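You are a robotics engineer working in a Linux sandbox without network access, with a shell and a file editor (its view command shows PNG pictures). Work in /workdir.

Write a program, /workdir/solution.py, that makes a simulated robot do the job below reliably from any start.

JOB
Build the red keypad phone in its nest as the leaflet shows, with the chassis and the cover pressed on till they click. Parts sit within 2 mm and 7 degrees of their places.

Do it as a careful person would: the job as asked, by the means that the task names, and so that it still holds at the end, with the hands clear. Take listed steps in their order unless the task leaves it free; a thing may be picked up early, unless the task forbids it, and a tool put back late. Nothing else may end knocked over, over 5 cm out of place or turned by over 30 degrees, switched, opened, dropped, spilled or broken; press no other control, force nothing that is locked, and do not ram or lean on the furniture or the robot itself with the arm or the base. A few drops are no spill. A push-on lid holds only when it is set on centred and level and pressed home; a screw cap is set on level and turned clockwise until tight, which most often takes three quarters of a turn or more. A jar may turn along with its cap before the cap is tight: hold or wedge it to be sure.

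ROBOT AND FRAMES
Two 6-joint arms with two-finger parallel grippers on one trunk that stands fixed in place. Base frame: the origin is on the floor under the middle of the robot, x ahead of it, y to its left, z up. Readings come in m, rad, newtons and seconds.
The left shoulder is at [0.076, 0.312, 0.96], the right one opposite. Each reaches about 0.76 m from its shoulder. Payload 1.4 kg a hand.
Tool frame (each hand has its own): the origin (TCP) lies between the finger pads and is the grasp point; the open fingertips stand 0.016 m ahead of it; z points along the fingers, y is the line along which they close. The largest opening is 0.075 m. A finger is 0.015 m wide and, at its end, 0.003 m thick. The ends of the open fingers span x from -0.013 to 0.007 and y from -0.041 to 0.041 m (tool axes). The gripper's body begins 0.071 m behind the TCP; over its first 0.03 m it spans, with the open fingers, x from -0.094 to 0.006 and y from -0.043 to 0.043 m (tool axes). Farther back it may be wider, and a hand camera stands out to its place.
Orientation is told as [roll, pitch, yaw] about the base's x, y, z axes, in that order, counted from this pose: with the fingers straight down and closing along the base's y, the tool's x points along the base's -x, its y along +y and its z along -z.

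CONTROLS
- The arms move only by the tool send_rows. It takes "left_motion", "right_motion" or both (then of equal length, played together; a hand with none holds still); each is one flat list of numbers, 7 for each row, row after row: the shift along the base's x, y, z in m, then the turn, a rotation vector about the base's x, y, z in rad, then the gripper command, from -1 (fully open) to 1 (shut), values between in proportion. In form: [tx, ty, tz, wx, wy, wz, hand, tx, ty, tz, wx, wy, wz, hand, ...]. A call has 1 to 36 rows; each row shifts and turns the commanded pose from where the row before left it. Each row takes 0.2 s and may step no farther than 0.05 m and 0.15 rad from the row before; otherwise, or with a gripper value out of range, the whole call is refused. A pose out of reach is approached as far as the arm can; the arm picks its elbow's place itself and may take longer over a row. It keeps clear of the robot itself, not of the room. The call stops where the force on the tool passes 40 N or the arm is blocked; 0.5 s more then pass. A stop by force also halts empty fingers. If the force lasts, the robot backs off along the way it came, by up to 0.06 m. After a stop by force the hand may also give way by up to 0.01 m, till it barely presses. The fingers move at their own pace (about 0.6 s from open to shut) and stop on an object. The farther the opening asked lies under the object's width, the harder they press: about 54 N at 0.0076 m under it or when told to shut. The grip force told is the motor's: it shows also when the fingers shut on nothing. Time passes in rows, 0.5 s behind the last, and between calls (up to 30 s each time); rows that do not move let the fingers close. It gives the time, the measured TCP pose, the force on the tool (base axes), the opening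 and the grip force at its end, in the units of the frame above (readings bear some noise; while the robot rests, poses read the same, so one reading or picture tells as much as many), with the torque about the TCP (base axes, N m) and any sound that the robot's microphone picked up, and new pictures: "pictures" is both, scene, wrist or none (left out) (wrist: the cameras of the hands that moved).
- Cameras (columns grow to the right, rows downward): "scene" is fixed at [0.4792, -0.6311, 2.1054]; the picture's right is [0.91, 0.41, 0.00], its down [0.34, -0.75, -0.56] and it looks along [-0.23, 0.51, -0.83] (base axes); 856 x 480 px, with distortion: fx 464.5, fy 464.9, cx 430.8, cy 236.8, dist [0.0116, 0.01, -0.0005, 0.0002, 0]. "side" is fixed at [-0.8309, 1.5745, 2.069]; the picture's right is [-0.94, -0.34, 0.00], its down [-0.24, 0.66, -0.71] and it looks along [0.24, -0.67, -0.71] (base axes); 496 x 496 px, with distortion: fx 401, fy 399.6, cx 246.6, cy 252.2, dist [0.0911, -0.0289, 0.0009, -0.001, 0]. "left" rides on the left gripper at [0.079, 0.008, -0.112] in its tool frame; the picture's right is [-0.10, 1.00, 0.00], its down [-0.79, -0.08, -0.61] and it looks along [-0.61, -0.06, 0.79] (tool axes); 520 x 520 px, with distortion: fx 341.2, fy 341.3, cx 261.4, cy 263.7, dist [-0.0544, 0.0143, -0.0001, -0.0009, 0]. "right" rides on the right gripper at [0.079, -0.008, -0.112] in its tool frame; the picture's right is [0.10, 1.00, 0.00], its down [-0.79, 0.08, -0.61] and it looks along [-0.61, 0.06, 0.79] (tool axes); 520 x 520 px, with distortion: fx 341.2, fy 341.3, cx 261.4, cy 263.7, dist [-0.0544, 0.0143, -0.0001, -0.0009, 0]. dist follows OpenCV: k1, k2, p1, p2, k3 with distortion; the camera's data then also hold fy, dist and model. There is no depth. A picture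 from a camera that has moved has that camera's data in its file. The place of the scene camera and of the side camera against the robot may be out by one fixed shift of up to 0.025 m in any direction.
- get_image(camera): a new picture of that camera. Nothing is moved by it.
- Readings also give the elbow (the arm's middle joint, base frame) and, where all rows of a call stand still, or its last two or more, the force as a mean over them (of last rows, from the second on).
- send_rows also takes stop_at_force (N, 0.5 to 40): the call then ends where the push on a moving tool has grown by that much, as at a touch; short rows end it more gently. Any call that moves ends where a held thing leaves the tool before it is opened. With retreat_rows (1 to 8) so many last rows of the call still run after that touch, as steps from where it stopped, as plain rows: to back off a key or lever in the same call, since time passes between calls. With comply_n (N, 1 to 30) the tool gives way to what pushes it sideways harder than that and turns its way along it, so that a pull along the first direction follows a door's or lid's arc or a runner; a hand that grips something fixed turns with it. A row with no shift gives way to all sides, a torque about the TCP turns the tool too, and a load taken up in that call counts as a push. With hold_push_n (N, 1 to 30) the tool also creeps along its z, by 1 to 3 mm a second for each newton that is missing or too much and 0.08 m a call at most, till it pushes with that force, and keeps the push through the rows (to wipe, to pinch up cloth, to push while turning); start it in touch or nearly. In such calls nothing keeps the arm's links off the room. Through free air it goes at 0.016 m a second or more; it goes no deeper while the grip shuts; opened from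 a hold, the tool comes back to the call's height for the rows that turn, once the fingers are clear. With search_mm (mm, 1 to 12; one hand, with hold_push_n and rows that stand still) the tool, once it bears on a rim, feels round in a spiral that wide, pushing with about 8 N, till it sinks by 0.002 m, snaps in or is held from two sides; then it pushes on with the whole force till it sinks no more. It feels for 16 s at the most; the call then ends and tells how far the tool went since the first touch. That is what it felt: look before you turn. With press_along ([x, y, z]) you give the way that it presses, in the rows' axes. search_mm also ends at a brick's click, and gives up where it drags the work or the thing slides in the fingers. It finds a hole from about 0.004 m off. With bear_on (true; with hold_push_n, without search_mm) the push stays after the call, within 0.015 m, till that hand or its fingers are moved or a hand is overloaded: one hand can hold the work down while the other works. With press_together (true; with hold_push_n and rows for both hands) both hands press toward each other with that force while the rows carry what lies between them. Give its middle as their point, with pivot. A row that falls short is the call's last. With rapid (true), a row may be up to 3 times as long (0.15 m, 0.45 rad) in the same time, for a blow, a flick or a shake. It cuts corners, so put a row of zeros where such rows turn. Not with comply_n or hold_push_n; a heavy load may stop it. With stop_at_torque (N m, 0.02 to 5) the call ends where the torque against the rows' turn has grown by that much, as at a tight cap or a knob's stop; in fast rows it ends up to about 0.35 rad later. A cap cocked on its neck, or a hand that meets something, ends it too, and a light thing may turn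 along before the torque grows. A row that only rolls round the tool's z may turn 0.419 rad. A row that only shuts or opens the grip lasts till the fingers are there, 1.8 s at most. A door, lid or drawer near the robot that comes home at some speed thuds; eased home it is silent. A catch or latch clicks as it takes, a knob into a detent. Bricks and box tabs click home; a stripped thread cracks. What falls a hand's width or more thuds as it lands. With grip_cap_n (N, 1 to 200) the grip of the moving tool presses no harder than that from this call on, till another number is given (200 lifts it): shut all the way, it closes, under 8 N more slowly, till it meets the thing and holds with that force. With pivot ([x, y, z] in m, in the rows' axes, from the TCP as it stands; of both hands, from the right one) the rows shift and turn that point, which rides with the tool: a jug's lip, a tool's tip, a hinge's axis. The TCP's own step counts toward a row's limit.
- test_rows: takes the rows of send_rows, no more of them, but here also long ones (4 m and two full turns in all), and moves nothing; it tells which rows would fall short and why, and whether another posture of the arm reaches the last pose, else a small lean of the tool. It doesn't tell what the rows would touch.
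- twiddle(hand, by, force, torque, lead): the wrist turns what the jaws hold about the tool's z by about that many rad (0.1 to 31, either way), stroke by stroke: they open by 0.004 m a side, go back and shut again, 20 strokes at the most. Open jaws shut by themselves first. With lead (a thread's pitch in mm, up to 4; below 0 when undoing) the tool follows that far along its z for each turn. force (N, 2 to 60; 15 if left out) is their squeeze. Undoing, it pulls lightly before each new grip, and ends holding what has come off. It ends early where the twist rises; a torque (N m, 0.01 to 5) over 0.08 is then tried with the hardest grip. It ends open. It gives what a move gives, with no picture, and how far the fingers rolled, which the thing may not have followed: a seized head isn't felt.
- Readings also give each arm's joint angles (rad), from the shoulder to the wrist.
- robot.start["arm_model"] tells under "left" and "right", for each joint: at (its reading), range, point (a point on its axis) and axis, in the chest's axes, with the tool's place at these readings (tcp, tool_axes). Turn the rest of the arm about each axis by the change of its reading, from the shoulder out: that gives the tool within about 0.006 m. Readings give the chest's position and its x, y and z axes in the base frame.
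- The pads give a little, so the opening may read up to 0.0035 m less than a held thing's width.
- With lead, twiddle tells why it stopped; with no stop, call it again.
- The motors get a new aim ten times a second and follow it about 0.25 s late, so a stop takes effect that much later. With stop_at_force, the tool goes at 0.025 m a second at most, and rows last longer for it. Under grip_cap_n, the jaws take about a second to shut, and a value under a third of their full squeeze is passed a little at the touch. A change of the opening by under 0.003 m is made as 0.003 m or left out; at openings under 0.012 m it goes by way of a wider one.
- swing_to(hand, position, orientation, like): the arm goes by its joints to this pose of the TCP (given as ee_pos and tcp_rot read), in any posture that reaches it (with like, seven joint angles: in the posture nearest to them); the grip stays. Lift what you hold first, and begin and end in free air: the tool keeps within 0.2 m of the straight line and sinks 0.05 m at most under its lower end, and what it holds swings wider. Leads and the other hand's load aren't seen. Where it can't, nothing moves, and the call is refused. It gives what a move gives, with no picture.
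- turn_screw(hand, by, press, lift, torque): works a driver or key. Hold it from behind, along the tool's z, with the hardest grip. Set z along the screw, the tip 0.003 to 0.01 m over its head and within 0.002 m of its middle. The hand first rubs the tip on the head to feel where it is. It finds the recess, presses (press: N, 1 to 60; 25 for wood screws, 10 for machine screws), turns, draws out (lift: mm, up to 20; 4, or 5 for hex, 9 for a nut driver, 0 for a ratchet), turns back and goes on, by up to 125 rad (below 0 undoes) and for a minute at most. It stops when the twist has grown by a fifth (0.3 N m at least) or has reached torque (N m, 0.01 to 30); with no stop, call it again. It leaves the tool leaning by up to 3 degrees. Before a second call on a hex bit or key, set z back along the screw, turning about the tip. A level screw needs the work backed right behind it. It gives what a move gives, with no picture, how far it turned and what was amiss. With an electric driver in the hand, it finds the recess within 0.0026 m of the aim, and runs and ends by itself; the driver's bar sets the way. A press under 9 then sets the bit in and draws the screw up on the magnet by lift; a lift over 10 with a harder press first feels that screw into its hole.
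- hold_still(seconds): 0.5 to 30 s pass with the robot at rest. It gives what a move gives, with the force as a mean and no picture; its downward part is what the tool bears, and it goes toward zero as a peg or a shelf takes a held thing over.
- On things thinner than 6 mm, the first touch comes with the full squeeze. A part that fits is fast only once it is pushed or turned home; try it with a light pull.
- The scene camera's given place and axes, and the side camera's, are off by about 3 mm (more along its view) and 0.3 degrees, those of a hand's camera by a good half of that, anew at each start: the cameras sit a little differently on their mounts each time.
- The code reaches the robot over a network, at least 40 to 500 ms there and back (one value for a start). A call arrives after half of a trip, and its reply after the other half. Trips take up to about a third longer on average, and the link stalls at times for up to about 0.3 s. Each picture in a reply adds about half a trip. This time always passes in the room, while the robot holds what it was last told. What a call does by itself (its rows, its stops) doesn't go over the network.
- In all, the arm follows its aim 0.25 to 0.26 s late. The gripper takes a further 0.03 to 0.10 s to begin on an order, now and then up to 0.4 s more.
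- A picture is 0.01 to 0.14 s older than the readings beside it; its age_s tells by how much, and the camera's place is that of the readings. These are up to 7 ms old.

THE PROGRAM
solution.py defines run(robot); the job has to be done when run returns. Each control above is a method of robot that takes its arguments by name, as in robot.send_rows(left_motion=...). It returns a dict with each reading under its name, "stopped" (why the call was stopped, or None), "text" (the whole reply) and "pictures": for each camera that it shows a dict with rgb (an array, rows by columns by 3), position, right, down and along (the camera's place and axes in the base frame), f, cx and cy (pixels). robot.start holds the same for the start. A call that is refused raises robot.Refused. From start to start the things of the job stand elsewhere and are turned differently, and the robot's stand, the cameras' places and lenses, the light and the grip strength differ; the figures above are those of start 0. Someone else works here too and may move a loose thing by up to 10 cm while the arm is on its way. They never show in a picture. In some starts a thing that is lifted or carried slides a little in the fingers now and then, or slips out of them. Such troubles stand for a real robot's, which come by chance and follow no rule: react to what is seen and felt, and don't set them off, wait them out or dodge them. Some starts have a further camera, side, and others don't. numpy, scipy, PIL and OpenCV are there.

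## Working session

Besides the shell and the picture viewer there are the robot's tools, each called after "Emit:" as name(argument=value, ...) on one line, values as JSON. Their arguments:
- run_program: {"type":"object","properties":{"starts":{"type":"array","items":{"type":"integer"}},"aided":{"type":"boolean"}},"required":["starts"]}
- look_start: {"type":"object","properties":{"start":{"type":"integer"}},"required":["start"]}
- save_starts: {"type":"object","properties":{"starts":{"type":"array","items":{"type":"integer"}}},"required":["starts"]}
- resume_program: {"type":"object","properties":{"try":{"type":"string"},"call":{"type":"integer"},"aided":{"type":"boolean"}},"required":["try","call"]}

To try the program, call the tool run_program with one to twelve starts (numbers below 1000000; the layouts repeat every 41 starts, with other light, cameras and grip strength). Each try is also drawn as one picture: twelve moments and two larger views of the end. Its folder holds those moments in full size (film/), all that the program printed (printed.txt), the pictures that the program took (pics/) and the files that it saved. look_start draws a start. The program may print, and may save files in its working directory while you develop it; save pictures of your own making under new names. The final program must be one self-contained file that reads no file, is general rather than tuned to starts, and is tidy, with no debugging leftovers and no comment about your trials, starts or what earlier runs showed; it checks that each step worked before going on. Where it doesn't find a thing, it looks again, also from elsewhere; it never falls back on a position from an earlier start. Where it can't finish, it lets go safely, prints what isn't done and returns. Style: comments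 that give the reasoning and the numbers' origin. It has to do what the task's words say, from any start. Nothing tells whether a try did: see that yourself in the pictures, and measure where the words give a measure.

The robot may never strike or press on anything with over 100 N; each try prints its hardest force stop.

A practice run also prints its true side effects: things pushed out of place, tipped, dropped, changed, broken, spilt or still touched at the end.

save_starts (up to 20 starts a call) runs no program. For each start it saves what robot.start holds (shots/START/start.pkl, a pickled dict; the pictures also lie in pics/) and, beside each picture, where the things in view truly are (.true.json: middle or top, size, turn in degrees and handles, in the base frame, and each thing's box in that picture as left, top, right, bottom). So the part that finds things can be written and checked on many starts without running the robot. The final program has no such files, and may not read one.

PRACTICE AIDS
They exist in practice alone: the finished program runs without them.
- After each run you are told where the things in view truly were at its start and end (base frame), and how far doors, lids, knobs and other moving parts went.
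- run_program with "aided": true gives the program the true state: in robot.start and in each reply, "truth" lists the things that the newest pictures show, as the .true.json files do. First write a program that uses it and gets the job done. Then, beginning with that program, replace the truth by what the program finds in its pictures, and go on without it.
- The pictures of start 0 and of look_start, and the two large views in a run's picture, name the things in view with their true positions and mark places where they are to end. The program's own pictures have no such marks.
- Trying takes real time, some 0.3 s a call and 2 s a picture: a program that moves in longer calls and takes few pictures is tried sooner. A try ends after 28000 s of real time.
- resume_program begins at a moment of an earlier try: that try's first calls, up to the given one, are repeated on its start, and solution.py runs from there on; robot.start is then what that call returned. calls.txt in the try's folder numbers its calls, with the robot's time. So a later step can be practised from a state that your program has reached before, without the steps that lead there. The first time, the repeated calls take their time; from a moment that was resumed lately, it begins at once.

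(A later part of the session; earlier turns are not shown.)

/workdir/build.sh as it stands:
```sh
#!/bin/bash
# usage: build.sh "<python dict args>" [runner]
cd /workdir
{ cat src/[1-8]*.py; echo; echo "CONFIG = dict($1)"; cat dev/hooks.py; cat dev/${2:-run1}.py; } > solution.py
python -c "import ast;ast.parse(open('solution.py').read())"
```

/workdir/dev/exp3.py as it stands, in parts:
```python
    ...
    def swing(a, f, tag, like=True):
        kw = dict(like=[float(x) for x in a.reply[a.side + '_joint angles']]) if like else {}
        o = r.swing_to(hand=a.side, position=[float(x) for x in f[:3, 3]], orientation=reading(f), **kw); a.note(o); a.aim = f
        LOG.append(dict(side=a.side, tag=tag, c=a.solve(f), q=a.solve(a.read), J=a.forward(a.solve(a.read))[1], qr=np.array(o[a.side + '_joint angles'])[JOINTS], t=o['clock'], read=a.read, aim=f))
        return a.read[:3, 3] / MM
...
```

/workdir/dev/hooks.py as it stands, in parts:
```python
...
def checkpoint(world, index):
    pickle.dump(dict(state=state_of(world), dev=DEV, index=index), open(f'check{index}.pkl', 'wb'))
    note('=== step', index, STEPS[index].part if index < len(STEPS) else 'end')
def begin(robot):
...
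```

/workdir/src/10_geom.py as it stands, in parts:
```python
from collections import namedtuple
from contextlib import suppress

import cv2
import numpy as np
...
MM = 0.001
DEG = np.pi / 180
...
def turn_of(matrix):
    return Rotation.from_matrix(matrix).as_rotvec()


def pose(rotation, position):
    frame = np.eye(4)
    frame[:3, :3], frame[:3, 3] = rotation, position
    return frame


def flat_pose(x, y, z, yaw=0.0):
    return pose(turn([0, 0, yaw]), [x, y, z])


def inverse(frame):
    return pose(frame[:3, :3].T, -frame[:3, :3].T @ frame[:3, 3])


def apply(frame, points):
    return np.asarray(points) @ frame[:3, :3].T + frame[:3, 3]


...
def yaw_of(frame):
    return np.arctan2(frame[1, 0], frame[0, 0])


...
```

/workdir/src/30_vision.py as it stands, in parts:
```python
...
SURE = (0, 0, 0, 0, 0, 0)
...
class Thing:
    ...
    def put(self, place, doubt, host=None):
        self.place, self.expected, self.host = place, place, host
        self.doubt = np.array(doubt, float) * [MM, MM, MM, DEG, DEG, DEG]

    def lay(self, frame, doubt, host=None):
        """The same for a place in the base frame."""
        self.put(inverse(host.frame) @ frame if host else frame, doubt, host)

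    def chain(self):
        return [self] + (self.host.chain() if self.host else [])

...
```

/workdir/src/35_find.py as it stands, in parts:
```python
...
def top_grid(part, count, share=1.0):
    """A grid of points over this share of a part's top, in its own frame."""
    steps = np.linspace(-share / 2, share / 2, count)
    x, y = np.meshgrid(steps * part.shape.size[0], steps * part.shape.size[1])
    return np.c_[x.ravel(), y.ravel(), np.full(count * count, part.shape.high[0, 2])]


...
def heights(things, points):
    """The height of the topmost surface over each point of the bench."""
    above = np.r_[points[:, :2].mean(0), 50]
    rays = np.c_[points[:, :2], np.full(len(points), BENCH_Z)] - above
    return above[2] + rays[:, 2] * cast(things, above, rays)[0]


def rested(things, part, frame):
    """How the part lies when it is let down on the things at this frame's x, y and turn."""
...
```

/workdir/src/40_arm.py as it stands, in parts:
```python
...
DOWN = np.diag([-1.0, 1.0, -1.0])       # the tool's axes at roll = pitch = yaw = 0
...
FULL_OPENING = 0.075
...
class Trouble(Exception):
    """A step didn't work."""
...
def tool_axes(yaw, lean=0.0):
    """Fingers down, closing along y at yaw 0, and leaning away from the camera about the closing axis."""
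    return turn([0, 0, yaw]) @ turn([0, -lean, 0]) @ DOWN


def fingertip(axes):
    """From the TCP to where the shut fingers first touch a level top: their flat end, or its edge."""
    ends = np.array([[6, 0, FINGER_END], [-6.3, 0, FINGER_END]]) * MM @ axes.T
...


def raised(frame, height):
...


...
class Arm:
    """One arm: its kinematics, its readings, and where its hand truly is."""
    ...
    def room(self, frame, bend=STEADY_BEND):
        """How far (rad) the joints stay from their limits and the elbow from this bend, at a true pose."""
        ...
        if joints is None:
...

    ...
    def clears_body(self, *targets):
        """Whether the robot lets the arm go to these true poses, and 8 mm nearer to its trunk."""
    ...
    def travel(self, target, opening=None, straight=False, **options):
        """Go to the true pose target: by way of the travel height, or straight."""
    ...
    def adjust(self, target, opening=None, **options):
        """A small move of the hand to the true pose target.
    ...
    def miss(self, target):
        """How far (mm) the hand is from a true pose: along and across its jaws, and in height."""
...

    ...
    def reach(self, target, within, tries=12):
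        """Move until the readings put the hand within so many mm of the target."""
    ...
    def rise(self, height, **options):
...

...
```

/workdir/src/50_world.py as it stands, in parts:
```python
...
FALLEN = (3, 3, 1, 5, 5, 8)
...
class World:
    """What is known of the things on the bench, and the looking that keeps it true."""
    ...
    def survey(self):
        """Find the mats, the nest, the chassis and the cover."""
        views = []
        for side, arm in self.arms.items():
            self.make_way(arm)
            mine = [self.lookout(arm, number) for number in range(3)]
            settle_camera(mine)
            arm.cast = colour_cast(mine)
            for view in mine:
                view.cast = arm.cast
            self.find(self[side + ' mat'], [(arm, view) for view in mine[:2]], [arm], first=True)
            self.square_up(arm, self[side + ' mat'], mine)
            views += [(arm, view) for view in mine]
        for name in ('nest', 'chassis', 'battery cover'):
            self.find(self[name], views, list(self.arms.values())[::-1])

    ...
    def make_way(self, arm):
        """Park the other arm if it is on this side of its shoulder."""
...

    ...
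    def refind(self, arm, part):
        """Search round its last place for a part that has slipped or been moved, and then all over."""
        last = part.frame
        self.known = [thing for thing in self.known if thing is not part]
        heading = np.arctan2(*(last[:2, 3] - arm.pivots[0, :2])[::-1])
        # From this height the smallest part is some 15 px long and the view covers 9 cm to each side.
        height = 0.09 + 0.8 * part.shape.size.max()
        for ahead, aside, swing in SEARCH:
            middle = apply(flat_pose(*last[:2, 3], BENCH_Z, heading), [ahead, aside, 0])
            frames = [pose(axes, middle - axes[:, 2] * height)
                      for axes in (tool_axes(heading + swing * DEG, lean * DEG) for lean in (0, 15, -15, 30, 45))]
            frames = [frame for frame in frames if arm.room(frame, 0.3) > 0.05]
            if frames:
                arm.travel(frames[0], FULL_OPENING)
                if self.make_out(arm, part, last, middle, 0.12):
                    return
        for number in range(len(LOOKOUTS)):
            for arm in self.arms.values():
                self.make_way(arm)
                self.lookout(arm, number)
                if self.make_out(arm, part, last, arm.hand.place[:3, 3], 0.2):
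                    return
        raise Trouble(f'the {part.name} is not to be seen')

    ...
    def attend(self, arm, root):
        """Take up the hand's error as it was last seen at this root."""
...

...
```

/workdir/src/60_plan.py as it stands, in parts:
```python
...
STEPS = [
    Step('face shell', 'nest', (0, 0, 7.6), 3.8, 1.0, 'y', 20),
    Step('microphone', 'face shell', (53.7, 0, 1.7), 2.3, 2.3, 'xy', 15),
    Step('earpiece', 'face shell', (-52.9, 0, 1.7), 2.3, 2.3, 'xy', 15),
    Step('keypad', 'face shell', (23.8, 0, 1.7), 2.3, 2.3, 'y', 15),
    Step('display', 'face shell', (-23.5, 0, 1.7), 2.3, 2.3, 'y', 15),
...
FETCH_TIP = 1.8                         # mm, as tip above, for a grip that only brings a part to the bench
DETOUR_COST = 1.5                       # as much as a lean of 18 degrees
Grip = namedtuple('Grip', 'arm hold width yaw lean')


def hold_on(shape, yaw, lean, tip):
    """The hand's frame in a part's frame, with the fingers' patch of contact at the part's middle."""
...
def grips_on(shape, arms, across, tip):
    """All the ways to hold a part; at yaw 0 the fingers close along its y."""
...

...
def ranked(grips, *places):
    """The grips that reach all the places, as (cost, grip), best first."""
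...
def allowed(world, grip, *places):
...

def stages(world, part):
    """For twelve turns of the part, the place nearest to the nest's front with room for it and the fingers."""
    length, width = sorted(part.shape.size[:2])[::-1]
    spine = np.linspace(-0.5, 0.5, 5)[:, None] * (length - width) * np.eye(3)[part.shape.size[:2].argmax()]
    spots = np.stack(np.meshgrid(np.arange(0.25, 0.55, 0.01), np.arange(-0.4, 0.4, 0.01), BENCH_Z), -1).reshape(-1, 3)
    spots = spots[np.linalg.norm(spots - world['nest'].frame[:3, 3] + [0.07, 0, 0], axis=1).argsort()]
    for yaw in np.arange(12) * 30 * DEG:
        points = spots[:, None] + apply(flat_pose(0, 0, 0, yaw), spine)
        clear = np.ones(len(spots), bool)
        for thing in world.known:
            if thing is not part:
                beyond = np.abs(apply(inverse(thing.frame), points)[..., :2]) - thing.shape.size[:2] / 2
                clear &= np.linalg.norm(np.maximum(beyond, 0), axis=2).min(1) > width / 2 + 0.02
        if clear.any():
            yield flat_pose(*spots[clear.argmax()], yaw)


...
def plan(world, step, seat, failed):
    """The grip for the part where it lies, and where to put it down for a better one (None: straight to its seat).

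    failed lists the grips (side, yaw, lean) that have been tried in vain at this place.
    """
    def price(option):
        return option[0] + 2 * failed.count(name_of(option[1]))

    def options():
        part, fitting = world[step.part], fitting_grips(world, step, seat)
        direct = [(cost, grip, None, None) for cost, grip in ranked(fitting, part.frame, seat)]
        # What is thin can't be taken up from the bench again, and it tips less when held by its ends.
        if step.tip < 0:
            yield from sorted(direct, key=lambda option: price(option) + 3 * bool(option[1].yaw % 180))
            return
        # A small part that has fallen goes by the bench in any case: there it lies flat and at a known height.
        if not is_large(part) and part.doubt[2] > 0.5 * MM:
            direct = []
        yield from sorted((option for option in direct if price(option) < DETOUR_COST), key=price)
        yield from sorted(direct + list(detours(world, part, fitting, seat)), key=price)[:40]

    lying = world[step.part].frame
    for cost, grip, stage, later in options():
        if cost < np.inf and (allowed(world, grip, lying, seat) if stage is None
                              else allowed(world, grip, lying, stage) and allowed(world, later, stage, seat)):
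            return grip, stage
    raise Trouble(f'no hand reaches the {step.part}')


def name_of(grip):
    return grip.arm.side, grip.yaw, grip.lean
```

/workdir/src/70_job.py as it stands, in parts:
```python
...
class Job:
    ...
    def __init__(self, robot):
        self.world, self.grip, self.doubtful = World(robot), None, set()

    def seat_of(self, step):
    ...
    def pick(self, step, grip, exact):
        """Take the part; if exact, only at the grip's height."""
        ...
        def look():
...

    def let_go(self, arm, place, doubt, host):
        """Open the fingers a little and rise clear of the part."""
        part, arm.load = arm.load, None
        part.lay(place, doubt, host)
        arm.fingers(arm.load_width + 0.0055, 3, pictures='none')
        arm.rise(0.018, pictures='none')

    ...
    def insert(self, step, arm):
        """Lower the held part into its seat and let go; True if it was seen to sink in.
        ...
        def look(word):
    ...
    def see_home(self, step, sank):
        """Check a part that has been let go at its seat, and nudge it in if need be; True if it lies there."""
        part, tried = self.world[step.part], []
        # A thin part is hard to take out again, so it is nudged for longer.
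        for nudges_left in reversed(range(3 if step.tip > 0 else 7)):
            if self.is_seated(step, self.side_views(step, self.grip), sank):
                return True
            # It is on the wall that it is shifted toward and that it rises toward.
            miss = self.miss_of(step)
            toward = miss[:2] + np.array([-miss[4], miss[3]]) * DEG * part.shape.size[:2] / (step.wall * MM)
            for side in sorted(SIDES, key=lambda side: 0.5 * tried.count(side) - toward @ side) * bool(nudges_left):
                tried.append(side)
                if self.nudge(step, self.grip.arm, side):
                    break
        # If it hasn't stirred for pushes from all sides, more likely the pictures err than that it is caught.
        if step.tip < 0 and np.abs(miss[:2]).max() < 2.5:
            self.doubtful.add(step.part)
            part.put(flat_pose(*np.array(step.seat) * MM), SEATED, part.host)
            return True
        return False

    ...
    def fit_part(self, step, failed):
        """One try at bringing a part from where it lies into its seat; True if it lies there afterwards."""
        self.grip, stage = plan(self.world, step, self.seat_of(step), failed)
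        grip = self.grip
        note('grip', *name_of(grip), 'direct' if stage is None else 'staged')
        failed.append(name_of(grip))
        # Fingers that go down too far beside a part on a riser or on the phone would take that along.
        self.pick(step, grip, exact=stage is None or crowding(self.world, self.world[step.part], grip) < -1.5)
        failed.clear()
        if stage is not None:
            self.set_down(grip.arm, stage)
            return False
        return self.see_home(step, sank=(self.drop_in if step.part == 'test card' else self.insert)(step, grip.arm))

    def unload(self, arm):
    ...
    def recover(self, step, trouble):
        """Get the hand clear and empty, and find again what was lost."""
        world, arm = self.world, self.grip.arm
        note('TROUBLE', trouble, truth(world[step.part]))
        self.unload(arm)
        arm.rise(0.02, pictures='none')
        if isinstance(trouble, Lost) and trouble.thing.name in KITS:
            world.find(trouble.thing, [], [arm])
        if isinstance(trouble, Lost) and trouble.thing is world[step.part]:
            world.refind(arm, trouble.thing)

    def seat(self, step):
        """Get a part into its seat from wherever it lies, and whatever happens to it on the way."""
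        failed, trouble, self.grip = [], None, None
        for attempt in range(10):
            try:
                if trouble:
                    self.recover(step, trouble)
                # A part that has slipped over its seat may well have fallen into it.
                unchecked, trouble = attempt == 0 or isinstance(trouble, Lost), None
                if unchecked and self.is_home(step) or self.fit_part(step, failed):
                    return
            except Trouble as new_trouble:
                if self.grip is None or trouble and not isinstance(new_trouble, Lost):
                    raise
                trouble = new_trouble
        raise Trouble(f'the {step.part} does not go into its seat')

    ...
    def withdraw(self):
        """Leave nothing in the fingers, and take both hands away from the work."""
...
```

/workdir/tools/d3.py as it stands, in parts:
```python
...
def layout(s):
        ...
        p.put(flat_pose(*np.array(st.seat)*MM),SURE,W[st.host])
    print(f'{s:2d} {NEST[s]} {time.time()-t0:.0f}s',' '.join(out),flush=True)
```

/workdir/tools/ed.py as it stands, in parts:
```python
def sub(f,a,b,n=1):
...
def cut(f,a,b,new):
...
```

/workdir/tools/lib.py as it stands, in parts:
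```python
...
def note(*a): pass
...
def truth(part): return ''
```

```bash
cd /workdir; cat tools/ed.py; PYTHONPATH=tools python - <<'EOF'
from ed import *
import re
p='/workdir/src/60_plan.py'
s=open(p).read()
s=s.replace('''Grip = namedtuple('Grip', 'arm hold width yaw lean')
''','''Grip = namedtuple('Grip', 'arm hold width yaw lean')
# The free bench, in x and y from the nest, which is fixed on it: up to its edges, the leaflet and the next kit.
FREE_BENCH = np.array([[-0.234, -0.4], [0.185, 0.4]])
''')
s=s.replace('''def stages(world, part):''','''def astray(world, points):
    """How far each point lies outside the free bench."""
    low, high = world['nest'].frame[:2, 3] + FREE_BENCH
    return np.maximum(low - points[..., :2], points[..., :2] - high).max(-1)


def stages(world, part):''')
s=s.replace('''        clear = np.ones(len(spots), bool)
''','''        clear = astray(world, points).max(1) < -width / 2 - 0.01
''')
s=s.replace('''    failed lists the grips (side, yaw, lean) that have been tried in vain at this place.
''','''    failed lists the grips (side, yaw, lean) that have been tried in vain at this place. If no grip reaches, both are None.
''')
s=s.replace('''    raise Trouble(f'no hand reaches the {step.part}')
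''','''    return None, None


def swung(part, pivot, angle):
    """The part's frame after a turn about the point that lies so far along its x."""
    middle = apply(part.frame, [pivot, 0, 0])
    return flat_pose(*middle, angle) @ flat_pose(*-middle) @ part.frame


def swings(world, part):
    """The ways (cost, contact, pivot, angle) of pushing one end of a long part round the other, clearest first."""
    length, width, height = part.shape.size
    others, grid = [thing for thing in world.known if thing is not part], top_grid(part, 9) * [1, 1, 0]
    ways = []
    for end, side, offset, angle in product((-1, 1), (-1, 1), (0.2, 0.38), (45, 70)):
        # Pushed at e from its middle, a slab turns about a point 0.08 L²/e to the other side.
        pivot, turned = -end * length * 0.08 / offset, -end * side * angle * DEG
        points = np.concatenate([apply(swung(part, pivot, turned * share), grid) for share in (0.5, 1)])
        blocked = np.maximum(heights(others, points) - points[:, 2] - MM, 0.5 * astray(world, points)).clip(0, 6 * MM)
        contact = np.array([end * offset * length, side * width / 2, part.shape.high[0, 2] - 4 * MM])
        ways.append((5 * blocked.mean() / MM + offset + angle / 90, contact, pivot, turned))
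    return sorted(ways, key=lambda way: way[0])


def plan_swing(world, part):
    """The arm, the hand's way and the part's place afterwards, for a push that brings it within reach of a grip."""
    fetching = grips_on(part.shape, world.arms.values(), 'xy', FETCH_TIP)
    # At best the fingertips come down clear of the part; if they can't, on its rim or its top.
    for behind, (_, contact, pivot, angle) in product((12, 4, -4), swings(world, part)):
        tips = [apply(part.frame, contact + [0, np.sign(contact[1]) * gap * MM, 0]) for gap in (behind, behind - 6)]
        tips += [apply(swung(part, pivot, angle * share), contact) for share in np.linspace(0.1, 1, 14)]
        for lean, arm in product((0, 10, -10, 20, -20, 30, -30, 40, 45), world.arms.values()):
            axes = tool_axes(0, lean * DEG)
            way = [pose(axes, tip - fingertip(axes)) for tip in tips]
            if (min(arm.room(frame, 0.45) for frame in way[::5]) > 0.03 and arm.room(raised(way[8], 0.05), 0.3) > 0.02
                    and arm.clears_body(way[0], way[-1])):
                # A part may lag behind the push, so three quarters of the turn have to do.
                place = swung(part, pivot, 0.75 * angle)
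                if any(allowed(world, grip, place) for _, grip in ranked(fetching, place)[:12]):
                    return arm, way, swung(part, pivot, angle)
                break
    raise Trouble(f'no hand reaches the {part.name}')
''')
open(p,'w').write(s)
p='/workdir/src/10_geom.py'
s=open(p).read()
s=s.replace("from contextlib import suppress\n","from contextlib import suppress\nfrom itertools import product\n")
open(p,'w').write(s)
p='/workdir/src/70_job.py'
s=open(p).read()
s=s.replace('''        self.world, self.grip, self.doubtful = World(robot), None, set()
''','''        self.world, self.doubtful = World(robot), set()
        self.arm, self.grip = None, None
''')
s=s.replace('''    def let_go(self''','''    def swing(self, part):
        """Push a part round with the shut fingertips, if it lies too near or too far for the fingers to close across it."""
        world, root = self.world, part.chain()[-1]
        for arm in world.arms.values():
            world.make_way(arm)
        self.arm, way, after = plan_swing(world, part)
        arm, planned = self.arm, inverse(part.frame)
        note('swing', arm.side, way[0][:3, 3] / MM, way[-1][:3, 3] / MM, turn_of(way[0][:3, :3] @ DOWN) / DEG, after[:2, 3] / MM, yaw_of(after) / DEG, truth(part))
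        world.attend(arm, root)
        arm.travel(raised(way[8], 0.03), 0)
        world.look(arm, root, part)
        shift = flat_pose(*(part.frame @ planned)[:3, 3], yaw_of(part.frame @ planned))
        arm.reach(raised(shift @ way[0], 0.012), (2, 2, 2), 4)
        arm.reach(shift @ way[0], (3, 3, 1.5), 3)
        for frame in way:
            arm.adjust(shift @ frame, pictures='none')
            note('  at ', arm.miss(shift @ frame), (arm.aim - arm.read)[:3, 3] / MM)
        arm.rise(0.03, opening=FULL_OPENING, pictures='none')
        part.lay(shift @ after, FALLEN, part.host)
        world.refind(arm, part)
        note('swung', part.frame[:3, 3] / MM, yaw_of(part.frame) / DEG, truth(part))

    def let_go(self''')
s=s.replace('''        self.grip, stage = plan(self.world, step, self.seat_of(step), failed)
        grip = self.grip
''','''        grip, stage = plan(self.world, step, self.seat_of(step), failed)
        if grip is None:
            self.swing(self.world[step.part])
            return False
        self.arm, self.grip = grip.arm, grip
''')
s=s.replace('''        world, arm = self.world, self.grip.arm
        note('TROUBLE\'''','''        world, arm = self.world, self.arm
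        note('TROUBLE\'''')
s=s.replace('''        failed, trouble, self.grip = [], None, None
''','''        failed, trouble, self.arm = [], None, None
''')
s=s.replace("if self.grip is None or trouble and","if self.arm is None or trouble and")
s=s.replace('''self.grip)
        return self.see_home(step, sank=False)''','''self.grip)
        self.arm = self.grip.arm
        return self.see_home(step, sank=False)''')
open(p,'w').write(s)
EOF
grep -n "self.grip\b" src/70_job.py; cat tools/lib.py | head -40
```

```text
def sub(f,a,b,n=1):
    f='/workdir/'+f; s=open(f).read(); assert s.count(a)>=1,(f,a); open(f,'w').write(s.replace(a,b) if n==0 else s.replace(a,b,n))
def cut(f,a,b,new):
    f='/workdir/'+f; s=open(f).read(); i=s.index(a); j=s.index(b,i) if b else len(s); open(f,'w').write(s[:i]+new+s[j:])
18:        self.arm, self.grip = None, None
303:        arm, part = self.grip.arm, self.world[step.part]
307:            self.touch(arm, (part.frame @ self.grip.hold)[:3, :3], apply(part.frame, [along * MM, 0, part.shape.size[2]]))
332:            if self.is_seated(step, self.side_views(step, self.grip), sank):
339:                if self.nudge(step, self.grip.arm, side):
353:        self.grip = next((grip for grip in fitting_grips(self.world, step, seat) if allowed(self.world, grip, seat)), self.grip)
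354:        self.arm = self.grip.arm
363:        self.arm, self.grip = grip.arm, grip
376:            self.set_down(arm, min(stages(self.world, arm.load), key=lambda stage: awkwardness(self.grip, stage)))
413:                self.pick(step, self.grip, exact=True)
414:                self.unload(self.grip.arm)
import pickle,sys,glob,json,time; sys.path.insert(0,'/workdir/tools')
for f in sorted(glob.glob('/workdir/src/[1-8]*.py')): exec(compile(open(f).read(),f,'exec'))
np.set_printoptions(precision=2,suppress=True,linewidth=200)
def note(*a): pass
def record(*a): pass
def truths(s):
    T={}
    for f in glob.glob(f'/workdir/shots/{s%41}/pics/*.true.json'):
        for t in json.load(open(f))['things']: T[t['name']]=t
    return T
def draw(v,e,sc=2,crop=None):
    im=cv2.resize(v.rgb[...,::-1],None,fx=sc,fy=sc,interpolation=cv2.INTER_CUBIC)
    if e is not None:
        u=v.pixels(e.in_camera()); r=e.misses()
        for a,b,w,t in zip(u,r,e.weight,e.trust):
            c=(0,255,0) if abs(b)<1 and w>.25*t else ((255,0,255) if w>.25*t else (255,255,0))
            cv2.circle(im,tuple((((a+.5)*sc-.5)*8).astype(int)),4+sc*2,c,-1,cv2.LINE_AA,3)
    if crop: im=im[crop[1]*sc:crop[3]*sc,crop[0]*sc:crop[2]*sc]
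    return np.ascontiguousarray(im[::-1,::-1])
def sheet(name,ims,n):
    ims=list(ims)
    while len(ims)%n: ims.append(ims[0]*0)
    cv2.imwrite('/workdir/view/'+name,np.vstack([np.hstack(ims[i:i+n]) for i in range(0,len(ims),n)]))
def replies(run):
    out=[]
    with open(glob.glob(f'/workdir/runs/{run}*')[0]+'/replies.pkl','rb') as f:
        while True:
            try: out.append(pickle.load(f))
            except EOFError: return out
class Fake:
    def __init__(s,st): s.start=st
def fresh(run): return World(Fake(pickle.load(open(glob.glob(f'/workdir/runs/{run}*')[0]+'/start.pkl','rb'))))
_h={}; exec(open('/workdir/dev/hooks.py').read().replace('np.set_printoptions','#'),{**globals()},_h); load_state=_h['load_state']
def look_at(run,n,W=None):
    W=W or fresh(run); L=pickle.load(open(glob.glob(f'/workdir/runs/{run}*')[0]+f'/looks/{n:03d}.pkl','rb')); load_state(W,L['state'])
    arm=W.arms[L['side']]; pic=dict(L['pic']); pic['rgb']=cv2.imdecode(pic['rgb'],1)
    v=View(pic,arm.camera,L['opening']); v.cast=arm.cast; v.read=L['read']
    return W,arm,v,L
def truth(part): return ''
```

```bash
cd /workdir; PYTHONPATH=tools python - <<'EOF'
from ed import *
sub('src/70_job.py',"shift = flat_pose(*(part.frame @ planned)[:3, 3], yaw_of(part.frame @ planned))","shift = part.frame @ planned")
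sub('src/50_world.py','''            frames = [frame for frame in frames if arm.room(frame, 0.3) > 0.05]
            if frames:
                arm.travel(frames[0], FULL_OPENING)
''','''            frame = next((frame for frame in frames if arm.room(frame, 0.3) > 0.05 and arm.clears_body(frame)), None)
            if frame is not None:
                arm.travel(frame, FULL_OPENING)
''')
EOF
cat > dev/exp16.py <<'EOF'
def run(robot):
    job, index = begin(robot)
    W = job.world
    try:
        W.survey()
        checkpoint(W, 0)
        W['face shell'].put(flat_pose(0, 0, 0.0076), SURE, W['nest'])
        for step in (STEPS[6], STEPS[14]):
            part = W[step.part]
            seat = W['nest'].frame @ flat_pose(0, 0, 0.0126 if step.part == 'chassis' else 0.021)
            swung_any = False
            for k in range(4):
                t0 = time.time()
                grip, stage = plan(W, step, seat, [])
                note('plan', step.part, part.frame[:2, 3] / MM, yaw_of(part.frame) / DEG, grip and name_of(grip), None if stage is None else stage[:2, 3] / MM, time.time() - t0)
                if grip is not None: break
                swung_any = True
                job.swing(part)
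            print(step.part, 'swings', k, grip and name_of(grip))
            if swung_any and grip:
                job.arm, job.grip = grip.arm, grip
                job.pick(step, grip, exact=stage is None)
                job.unload(grip.arm)
                note('unloaded', truth(part))
        job.withdraw()
    except Exception: print(''.join(traceback.format_exc().splitlines(True)[-5:]))
EOF
./build.sh "most=1500" exp16
cat > /tmp/r.py <<'EOF'
import sys; sys.path.insert(0,'/workdir/tools')
from d3 import *
def cb(self,*ts):
    for t in ts:
        z=t[:3,2]; yaw=abs(yaw_of(t@pose(DOWN,[0,0,0])))/DEG; 
        lim=np.interp(yaw,[0,45,90,135,180],[172,212,228,274,300])+np.interp(z[0],[-.5,-.34,0,.34],[-24,-13,0,130])
        if t[0,3]*1000<lim+8: return False
    return True
Arm.clears_body=cb
for s,n in ((3,'chassis'),(6,'battery cover'),(11,'battery cover'),(22,'chassis'),(24,'chassis'),(32,'battery cover'),(33,'battery cover'),(34,'battery cover'),(37,'battery cover')):
    W=layout(s); p=W[n]; p.put(rested([t for t in W.known if t is not p],p,p.frame),SURE); t0=time.time()
    try:
        arm,way,after=plan_swing(W,p)
        print(s,p.frame[:2,3]*1000,round(yaw_of(p.frame)/DEG),arm.side,way[0][:3,3]*1000,way[-1][:3,3]*1000,turn_of(way[0][:3,:3]@DOWN)/DEG,'->',after[:2,3]*1000,round(yaw_of(after)/DEG),f'{time.time()-t0:.0f}s')
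    except Trouble as e: print(s,e)
    print('    ',[(round(c,1),round(k[0]*1000),round(a/DEG)) for c,k,_,a in swings(W,p)[:6]])
EOF
python /tmp/r.py
```

```text
3 [ 211. -250.] -105 right [ 176.37 -215.95  763.35] [ 245.72 -237.33  763.35] [ 0. 10.  0.] -> [ 241.12 -273.11] -150 1s
     [(np.float64(0.7), -25, -45), (np.float64(0.7), 25, 45), (np.float64(0.9), -47, -45), (np.float64(0.9), 47, 45), (np.float64(1.0), -25, -70), (np.float64(1.0), 25, 70)]
6 [218. -65.] -81 left [175.26 -46.61 761.57] [247.3  -37.93 761.57] [ 0. 20.  0.] -> [254.91 -73.86] -126 1s
     [(np.float64(0.7), -25, -45), (np.float64(0.7), 25, 45), (np.float64(0.9), -47, -45), (np.float64(0.9), 47, 45), (np.float64(1.0), -25, -70), (np.float64(1.0), 25, 70)]
11 [231.  53.] 92 left [192.74  26.85 760.4 ] [265.12  32.08 760.4 ] [0. 0. 0.] -> [265.54  68.74] 137 0s
     [(np.float64(0.7), -25, 45), (np.float64(0.7), 25, -45), (np.float64(0.9), -47, -45), (np.float64(0.9), -47, 45), (np.float64(0.9), 47, -45), (np.float64(0.9), 47, 45)]
22 [ 189. -112.] 90 left [160.69 -64.88 760.47] [251.27 -87.69 760.47] [ 0. 30.  0.] -> [ 213.53 -129.18] 20 6s
     [(np.float64(0.9), 25, -45), (np.float64(1.0), 47, -45), (np.float64(1.5), 47, -70), (np.float64(1.7), -25, 70), (np.float64(1.7), -25, 45), (np.float64(1.9), -47, 45)]
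24 [ 221. -183.] -109 right [ 192.05 -146.85  762.5 ] [ 259.74 -173.02  762.5 ] [0. 0. 0.] -> [ 249.43 -208.15] -154 0s
     [(np.float64(0.7), -25, -45), (np.float64(0.7), 25, 45), (np.float64(0.9), -47, -45), (np.float64(0.9), 47, 45), (np.float64(0.9), -47, 45), (np.float64(1.0), -25, -70)]
32 [ 204. -317.] 99 right [ 172.31 -369.67  760.57] [ 242.81 -356.29  761.47] [ 0. 20.  0.] -> [ 221.04 -306.56] 144 1s
     [(np.float64(1.0), -47, 45), (np.float64(1.2), -25, 45), (np.float64(1.5), 47, -45), (np.float64(1.8), 25, -45), (np.float64(2.0), -47, 70), (np.float64(2.0), -47, -45)]
33 [ 693. -300.] -103 right [ 729.3  -284.61  759.87] [ 626.87 -285.16  759.87] [  0. -45.   0.] -> [ 640.24 -321.31] -33 1s
     [(np.float64(9.5), -25, 70), (np.float64(11.9), -25, 45), (np.float64(14.0), 25, -70), (np.float64(14.4), 25, -45), (np.float64(15.8), -47, 70), (np.float64(17.0), 47, -70)]
34 [186. -63.] -84 left [160.44 -90.78 763.66] [249.03 -57.85 763.66] [ 0. 30.  0.] -> [228.93 -25.69] -14 5s
     [(np.float64(0.7), -25, -45), (np.float64(0.7), 25, 45), (np.float64(1.0), -47, -45), (np.float64(1.0), 25, 70), (np.float64(1.0), -25, -70), (np.float64(1.3), -47, -70)]
37 [ 588. -160.] 116 right [ 640.76 -185.25  761.22] [ 575.29 -214.56  761.22] [  0. -30.   0.] -> [ 568.06 -161.22] 71 1s
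     [(np.float64(0.7), 25, -45), (np.float64(0.9), -47, -45), (np.float64(0.9), -47, 45), (np.float64(0.9), 47, -45), (np.float64(1.2), -47, 70), (np.float64(1.3), -25, 45)]
```

```bash
cd /workdir; PYTHONPATH=tools python - <<'EOF'
from ed import *
cut('src/60_plan.py','def swings(world, part):','def name_of','''def swings(world, part):
    """The ways (cost, contact, pivot, angle) of pushing one end of a part round the other, till a grip reaches it."""
    length, width = part.shape.size[:2]
    others, grid = [thing for thing in world.known if thing is not part], top_grid(part, 9) * [1, 1, 0]
    fetching = grips_on(part.shape, world.arms.values(), 'xy', FETCH_TIP)
    for end, side, offset, angle in product((-1, 1), (-1, 1), (0.2, 0.38), (45, 70)):
        # Pushed at e from its middle, a slab turns about a point 0.08 L^2 / e to the other side.
        pivot, turned = -end * length * 0.08 / offset, -end * side * angle * DEG
        points = np.concatenate([apply(swung(part, pivot, turned * share), grid) for share in (0.5, 1)])
        blocked = np.maximum(heights(others, points) - points[:, 2] - MM, 0.5 * astray(world, points)).clip(0, 6 * MM)
        # A part may lag behind the push, so three quarters of the turn have to do.
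        place = swung(part, pivot, 0.75 * turned)
        cost = next((cost for cost, grip in ranked(fetching, place)[:10] if allowed(world, grip, place)), None)
        if cost is not None:
            contact = np.array([end * offset * length, side * width / 2, part.shape.high[0, 2] - 4 * MM])
            yield 5 * blocked.mean() / MM + offset + angle / 90 + 0.2 * cost, contact, pivot, turned


def plan_swing(world, part):
    """The arm, the hand's way and the part's place afterwards, for the best swing that a hand can make."""
    # At best the fingertips come down 12 mm clear of the part; if they can't, on its rim or on its top.
    for behind, (_, contact, pivot, angle) in product((12, 4, -4), sorted(swings(world, part), key=lambda way: way[0])):
        tips = [apply(part.frame, contact + [0, np.sign(contact[1]) * gap * MM, 0]) for gap in (behind, behind - 6)]
        tips += [apply(swung(part, pivot, angle * share), contact) for share in np.linspace(0.1, 1, 14)]
        for lean, arm in product((0, 10, -10, 20, -20, 30, -30, 40, 45), world.arms.values()):
            axes = tool_axes(0, lean * DEG)
            way = [pose(axes, tip - fingertip(axes)) for tip in tips]
            if (min(arm.room(frame, 0.45) for frame in way[::5]) > 0.03 and arm.room(raised(way[8], 0.05), 0.3) > 0.02
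                    and arm.clears_body(way[0], way[-1])):
                return arm, way, swung(part, pivot, angle)
    raise Trouble(f'no hand reaches the {part.name}')


''')
EOF
sed -i 's/in swings(W,p)\[:6\]/in sorted(swings(W,p),key=lambda w:w[0])[:6]/; s/round(c,1)/round(float(c),1)/' /tmp/r.py; python /tmp/r.py; ./build.sh "most=2500" exp16
```

```text
3 [ 211. -250.] -105 right [ 176.37 -215.95  763.35] [ 245.72 -237.33  763.35] [ 0. 10.  0.] -> [ 241.12 -273.11] -150 7s
     [(0.7, -25, -45), (0.8, 25, 45), (0.9, -47, -45), (1.0, -25, -70), (1.0, 25, 70), (1.2, -47, -70)]
6 [218. -65.] -81 left [175.26 -46.61 761.57] [247.3  -37.93 761.57] [ 0. 20.  0.] -> [254.91 -73.86] -126 4s
     [(0.7, -25, -45), (0.7, 25, 45), (0.9, -47, -45), (0.9, 47, 45), (1.0, 25, 70), (1.0, -25, -70)]
11 [231.  53.] 92 left [192.74  26.85 760.4 ] [265.12  32.08 760.4 ] [0. 0. 0.] -> [265.54  68.74] 137 4s
     [(0.7, -25, 45), (0.8, 25, -45), (0.9, -47, 45), (0.9, 47, -45), (1.2, -47, 70), (1.2, 47, -70)]
22 [ 189. -112.] 90 left [160.69 -64.88 760.47] [251.27 -87.69 760.47] [ 0. 30.  0.] -> [ 213.53 -129.18] 20 5s
     [(1.6, 47, -70), (1.7, -25, 70), (2.4, 25, -70)]
24 [ 221. -183.] -109 right [ 192.05 -146.85  762.5 ] [ 259.74 -173.02  762.5 ] [0. 0. 0.] -> [ 249.43 -208.15] -154 5s
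     [(0.7, -25, -45), (0.8, 25, 45), (0.9, -47, -45), (0.9, 47, 45), (1.0, -25, -70), (1.0, 25, 70)]
32 [ 204. -317.] 99 right [ 168.82 -347.63  760.57] [ 240.08 -333.77  761.47] [ 0. 20.  0.] -> [ 236.37 -297.16] 144 6s
     [(1.3, -25, 45), (1.4, -47, 45), (1.9, 25, -45), (2.0, -47, 70), (2.3, -25, 70), (2.4, 47, -70)]
33 [ 693. -300.] -103 right [ 729.3  -284.61  759.87] [ 626.87 -285.16  759.87] [  0. -45.   0.] -> [ 640.24 -321.31] -33 7s
     [(11.2, -25, 70), (15.2, 25, -70), (18.5, 47, -70)]
34 [186. -63.] -84 left [160.44 -90.78 763.66] [249.03 -57.85 763.66] [ 0. 30.  0.] -> [228.93 -25.69] -14 4s
     [(1.0, 25, 70), (1.0, -25, -70)]
37 [ 588. -160.] 116 right [ 640.76 -185.25  761.22] [ 575.29 -214.56  761.22] [  0. -30.   0.] -> [ 568.06 -161.22] 71 5s
     [(1.1, -47, -45), (1.6, -25, -45), (1.8, -47, 45), (1.9, -47, 70), (2.5, -25, 45), (2.5, -47, -70)]
```

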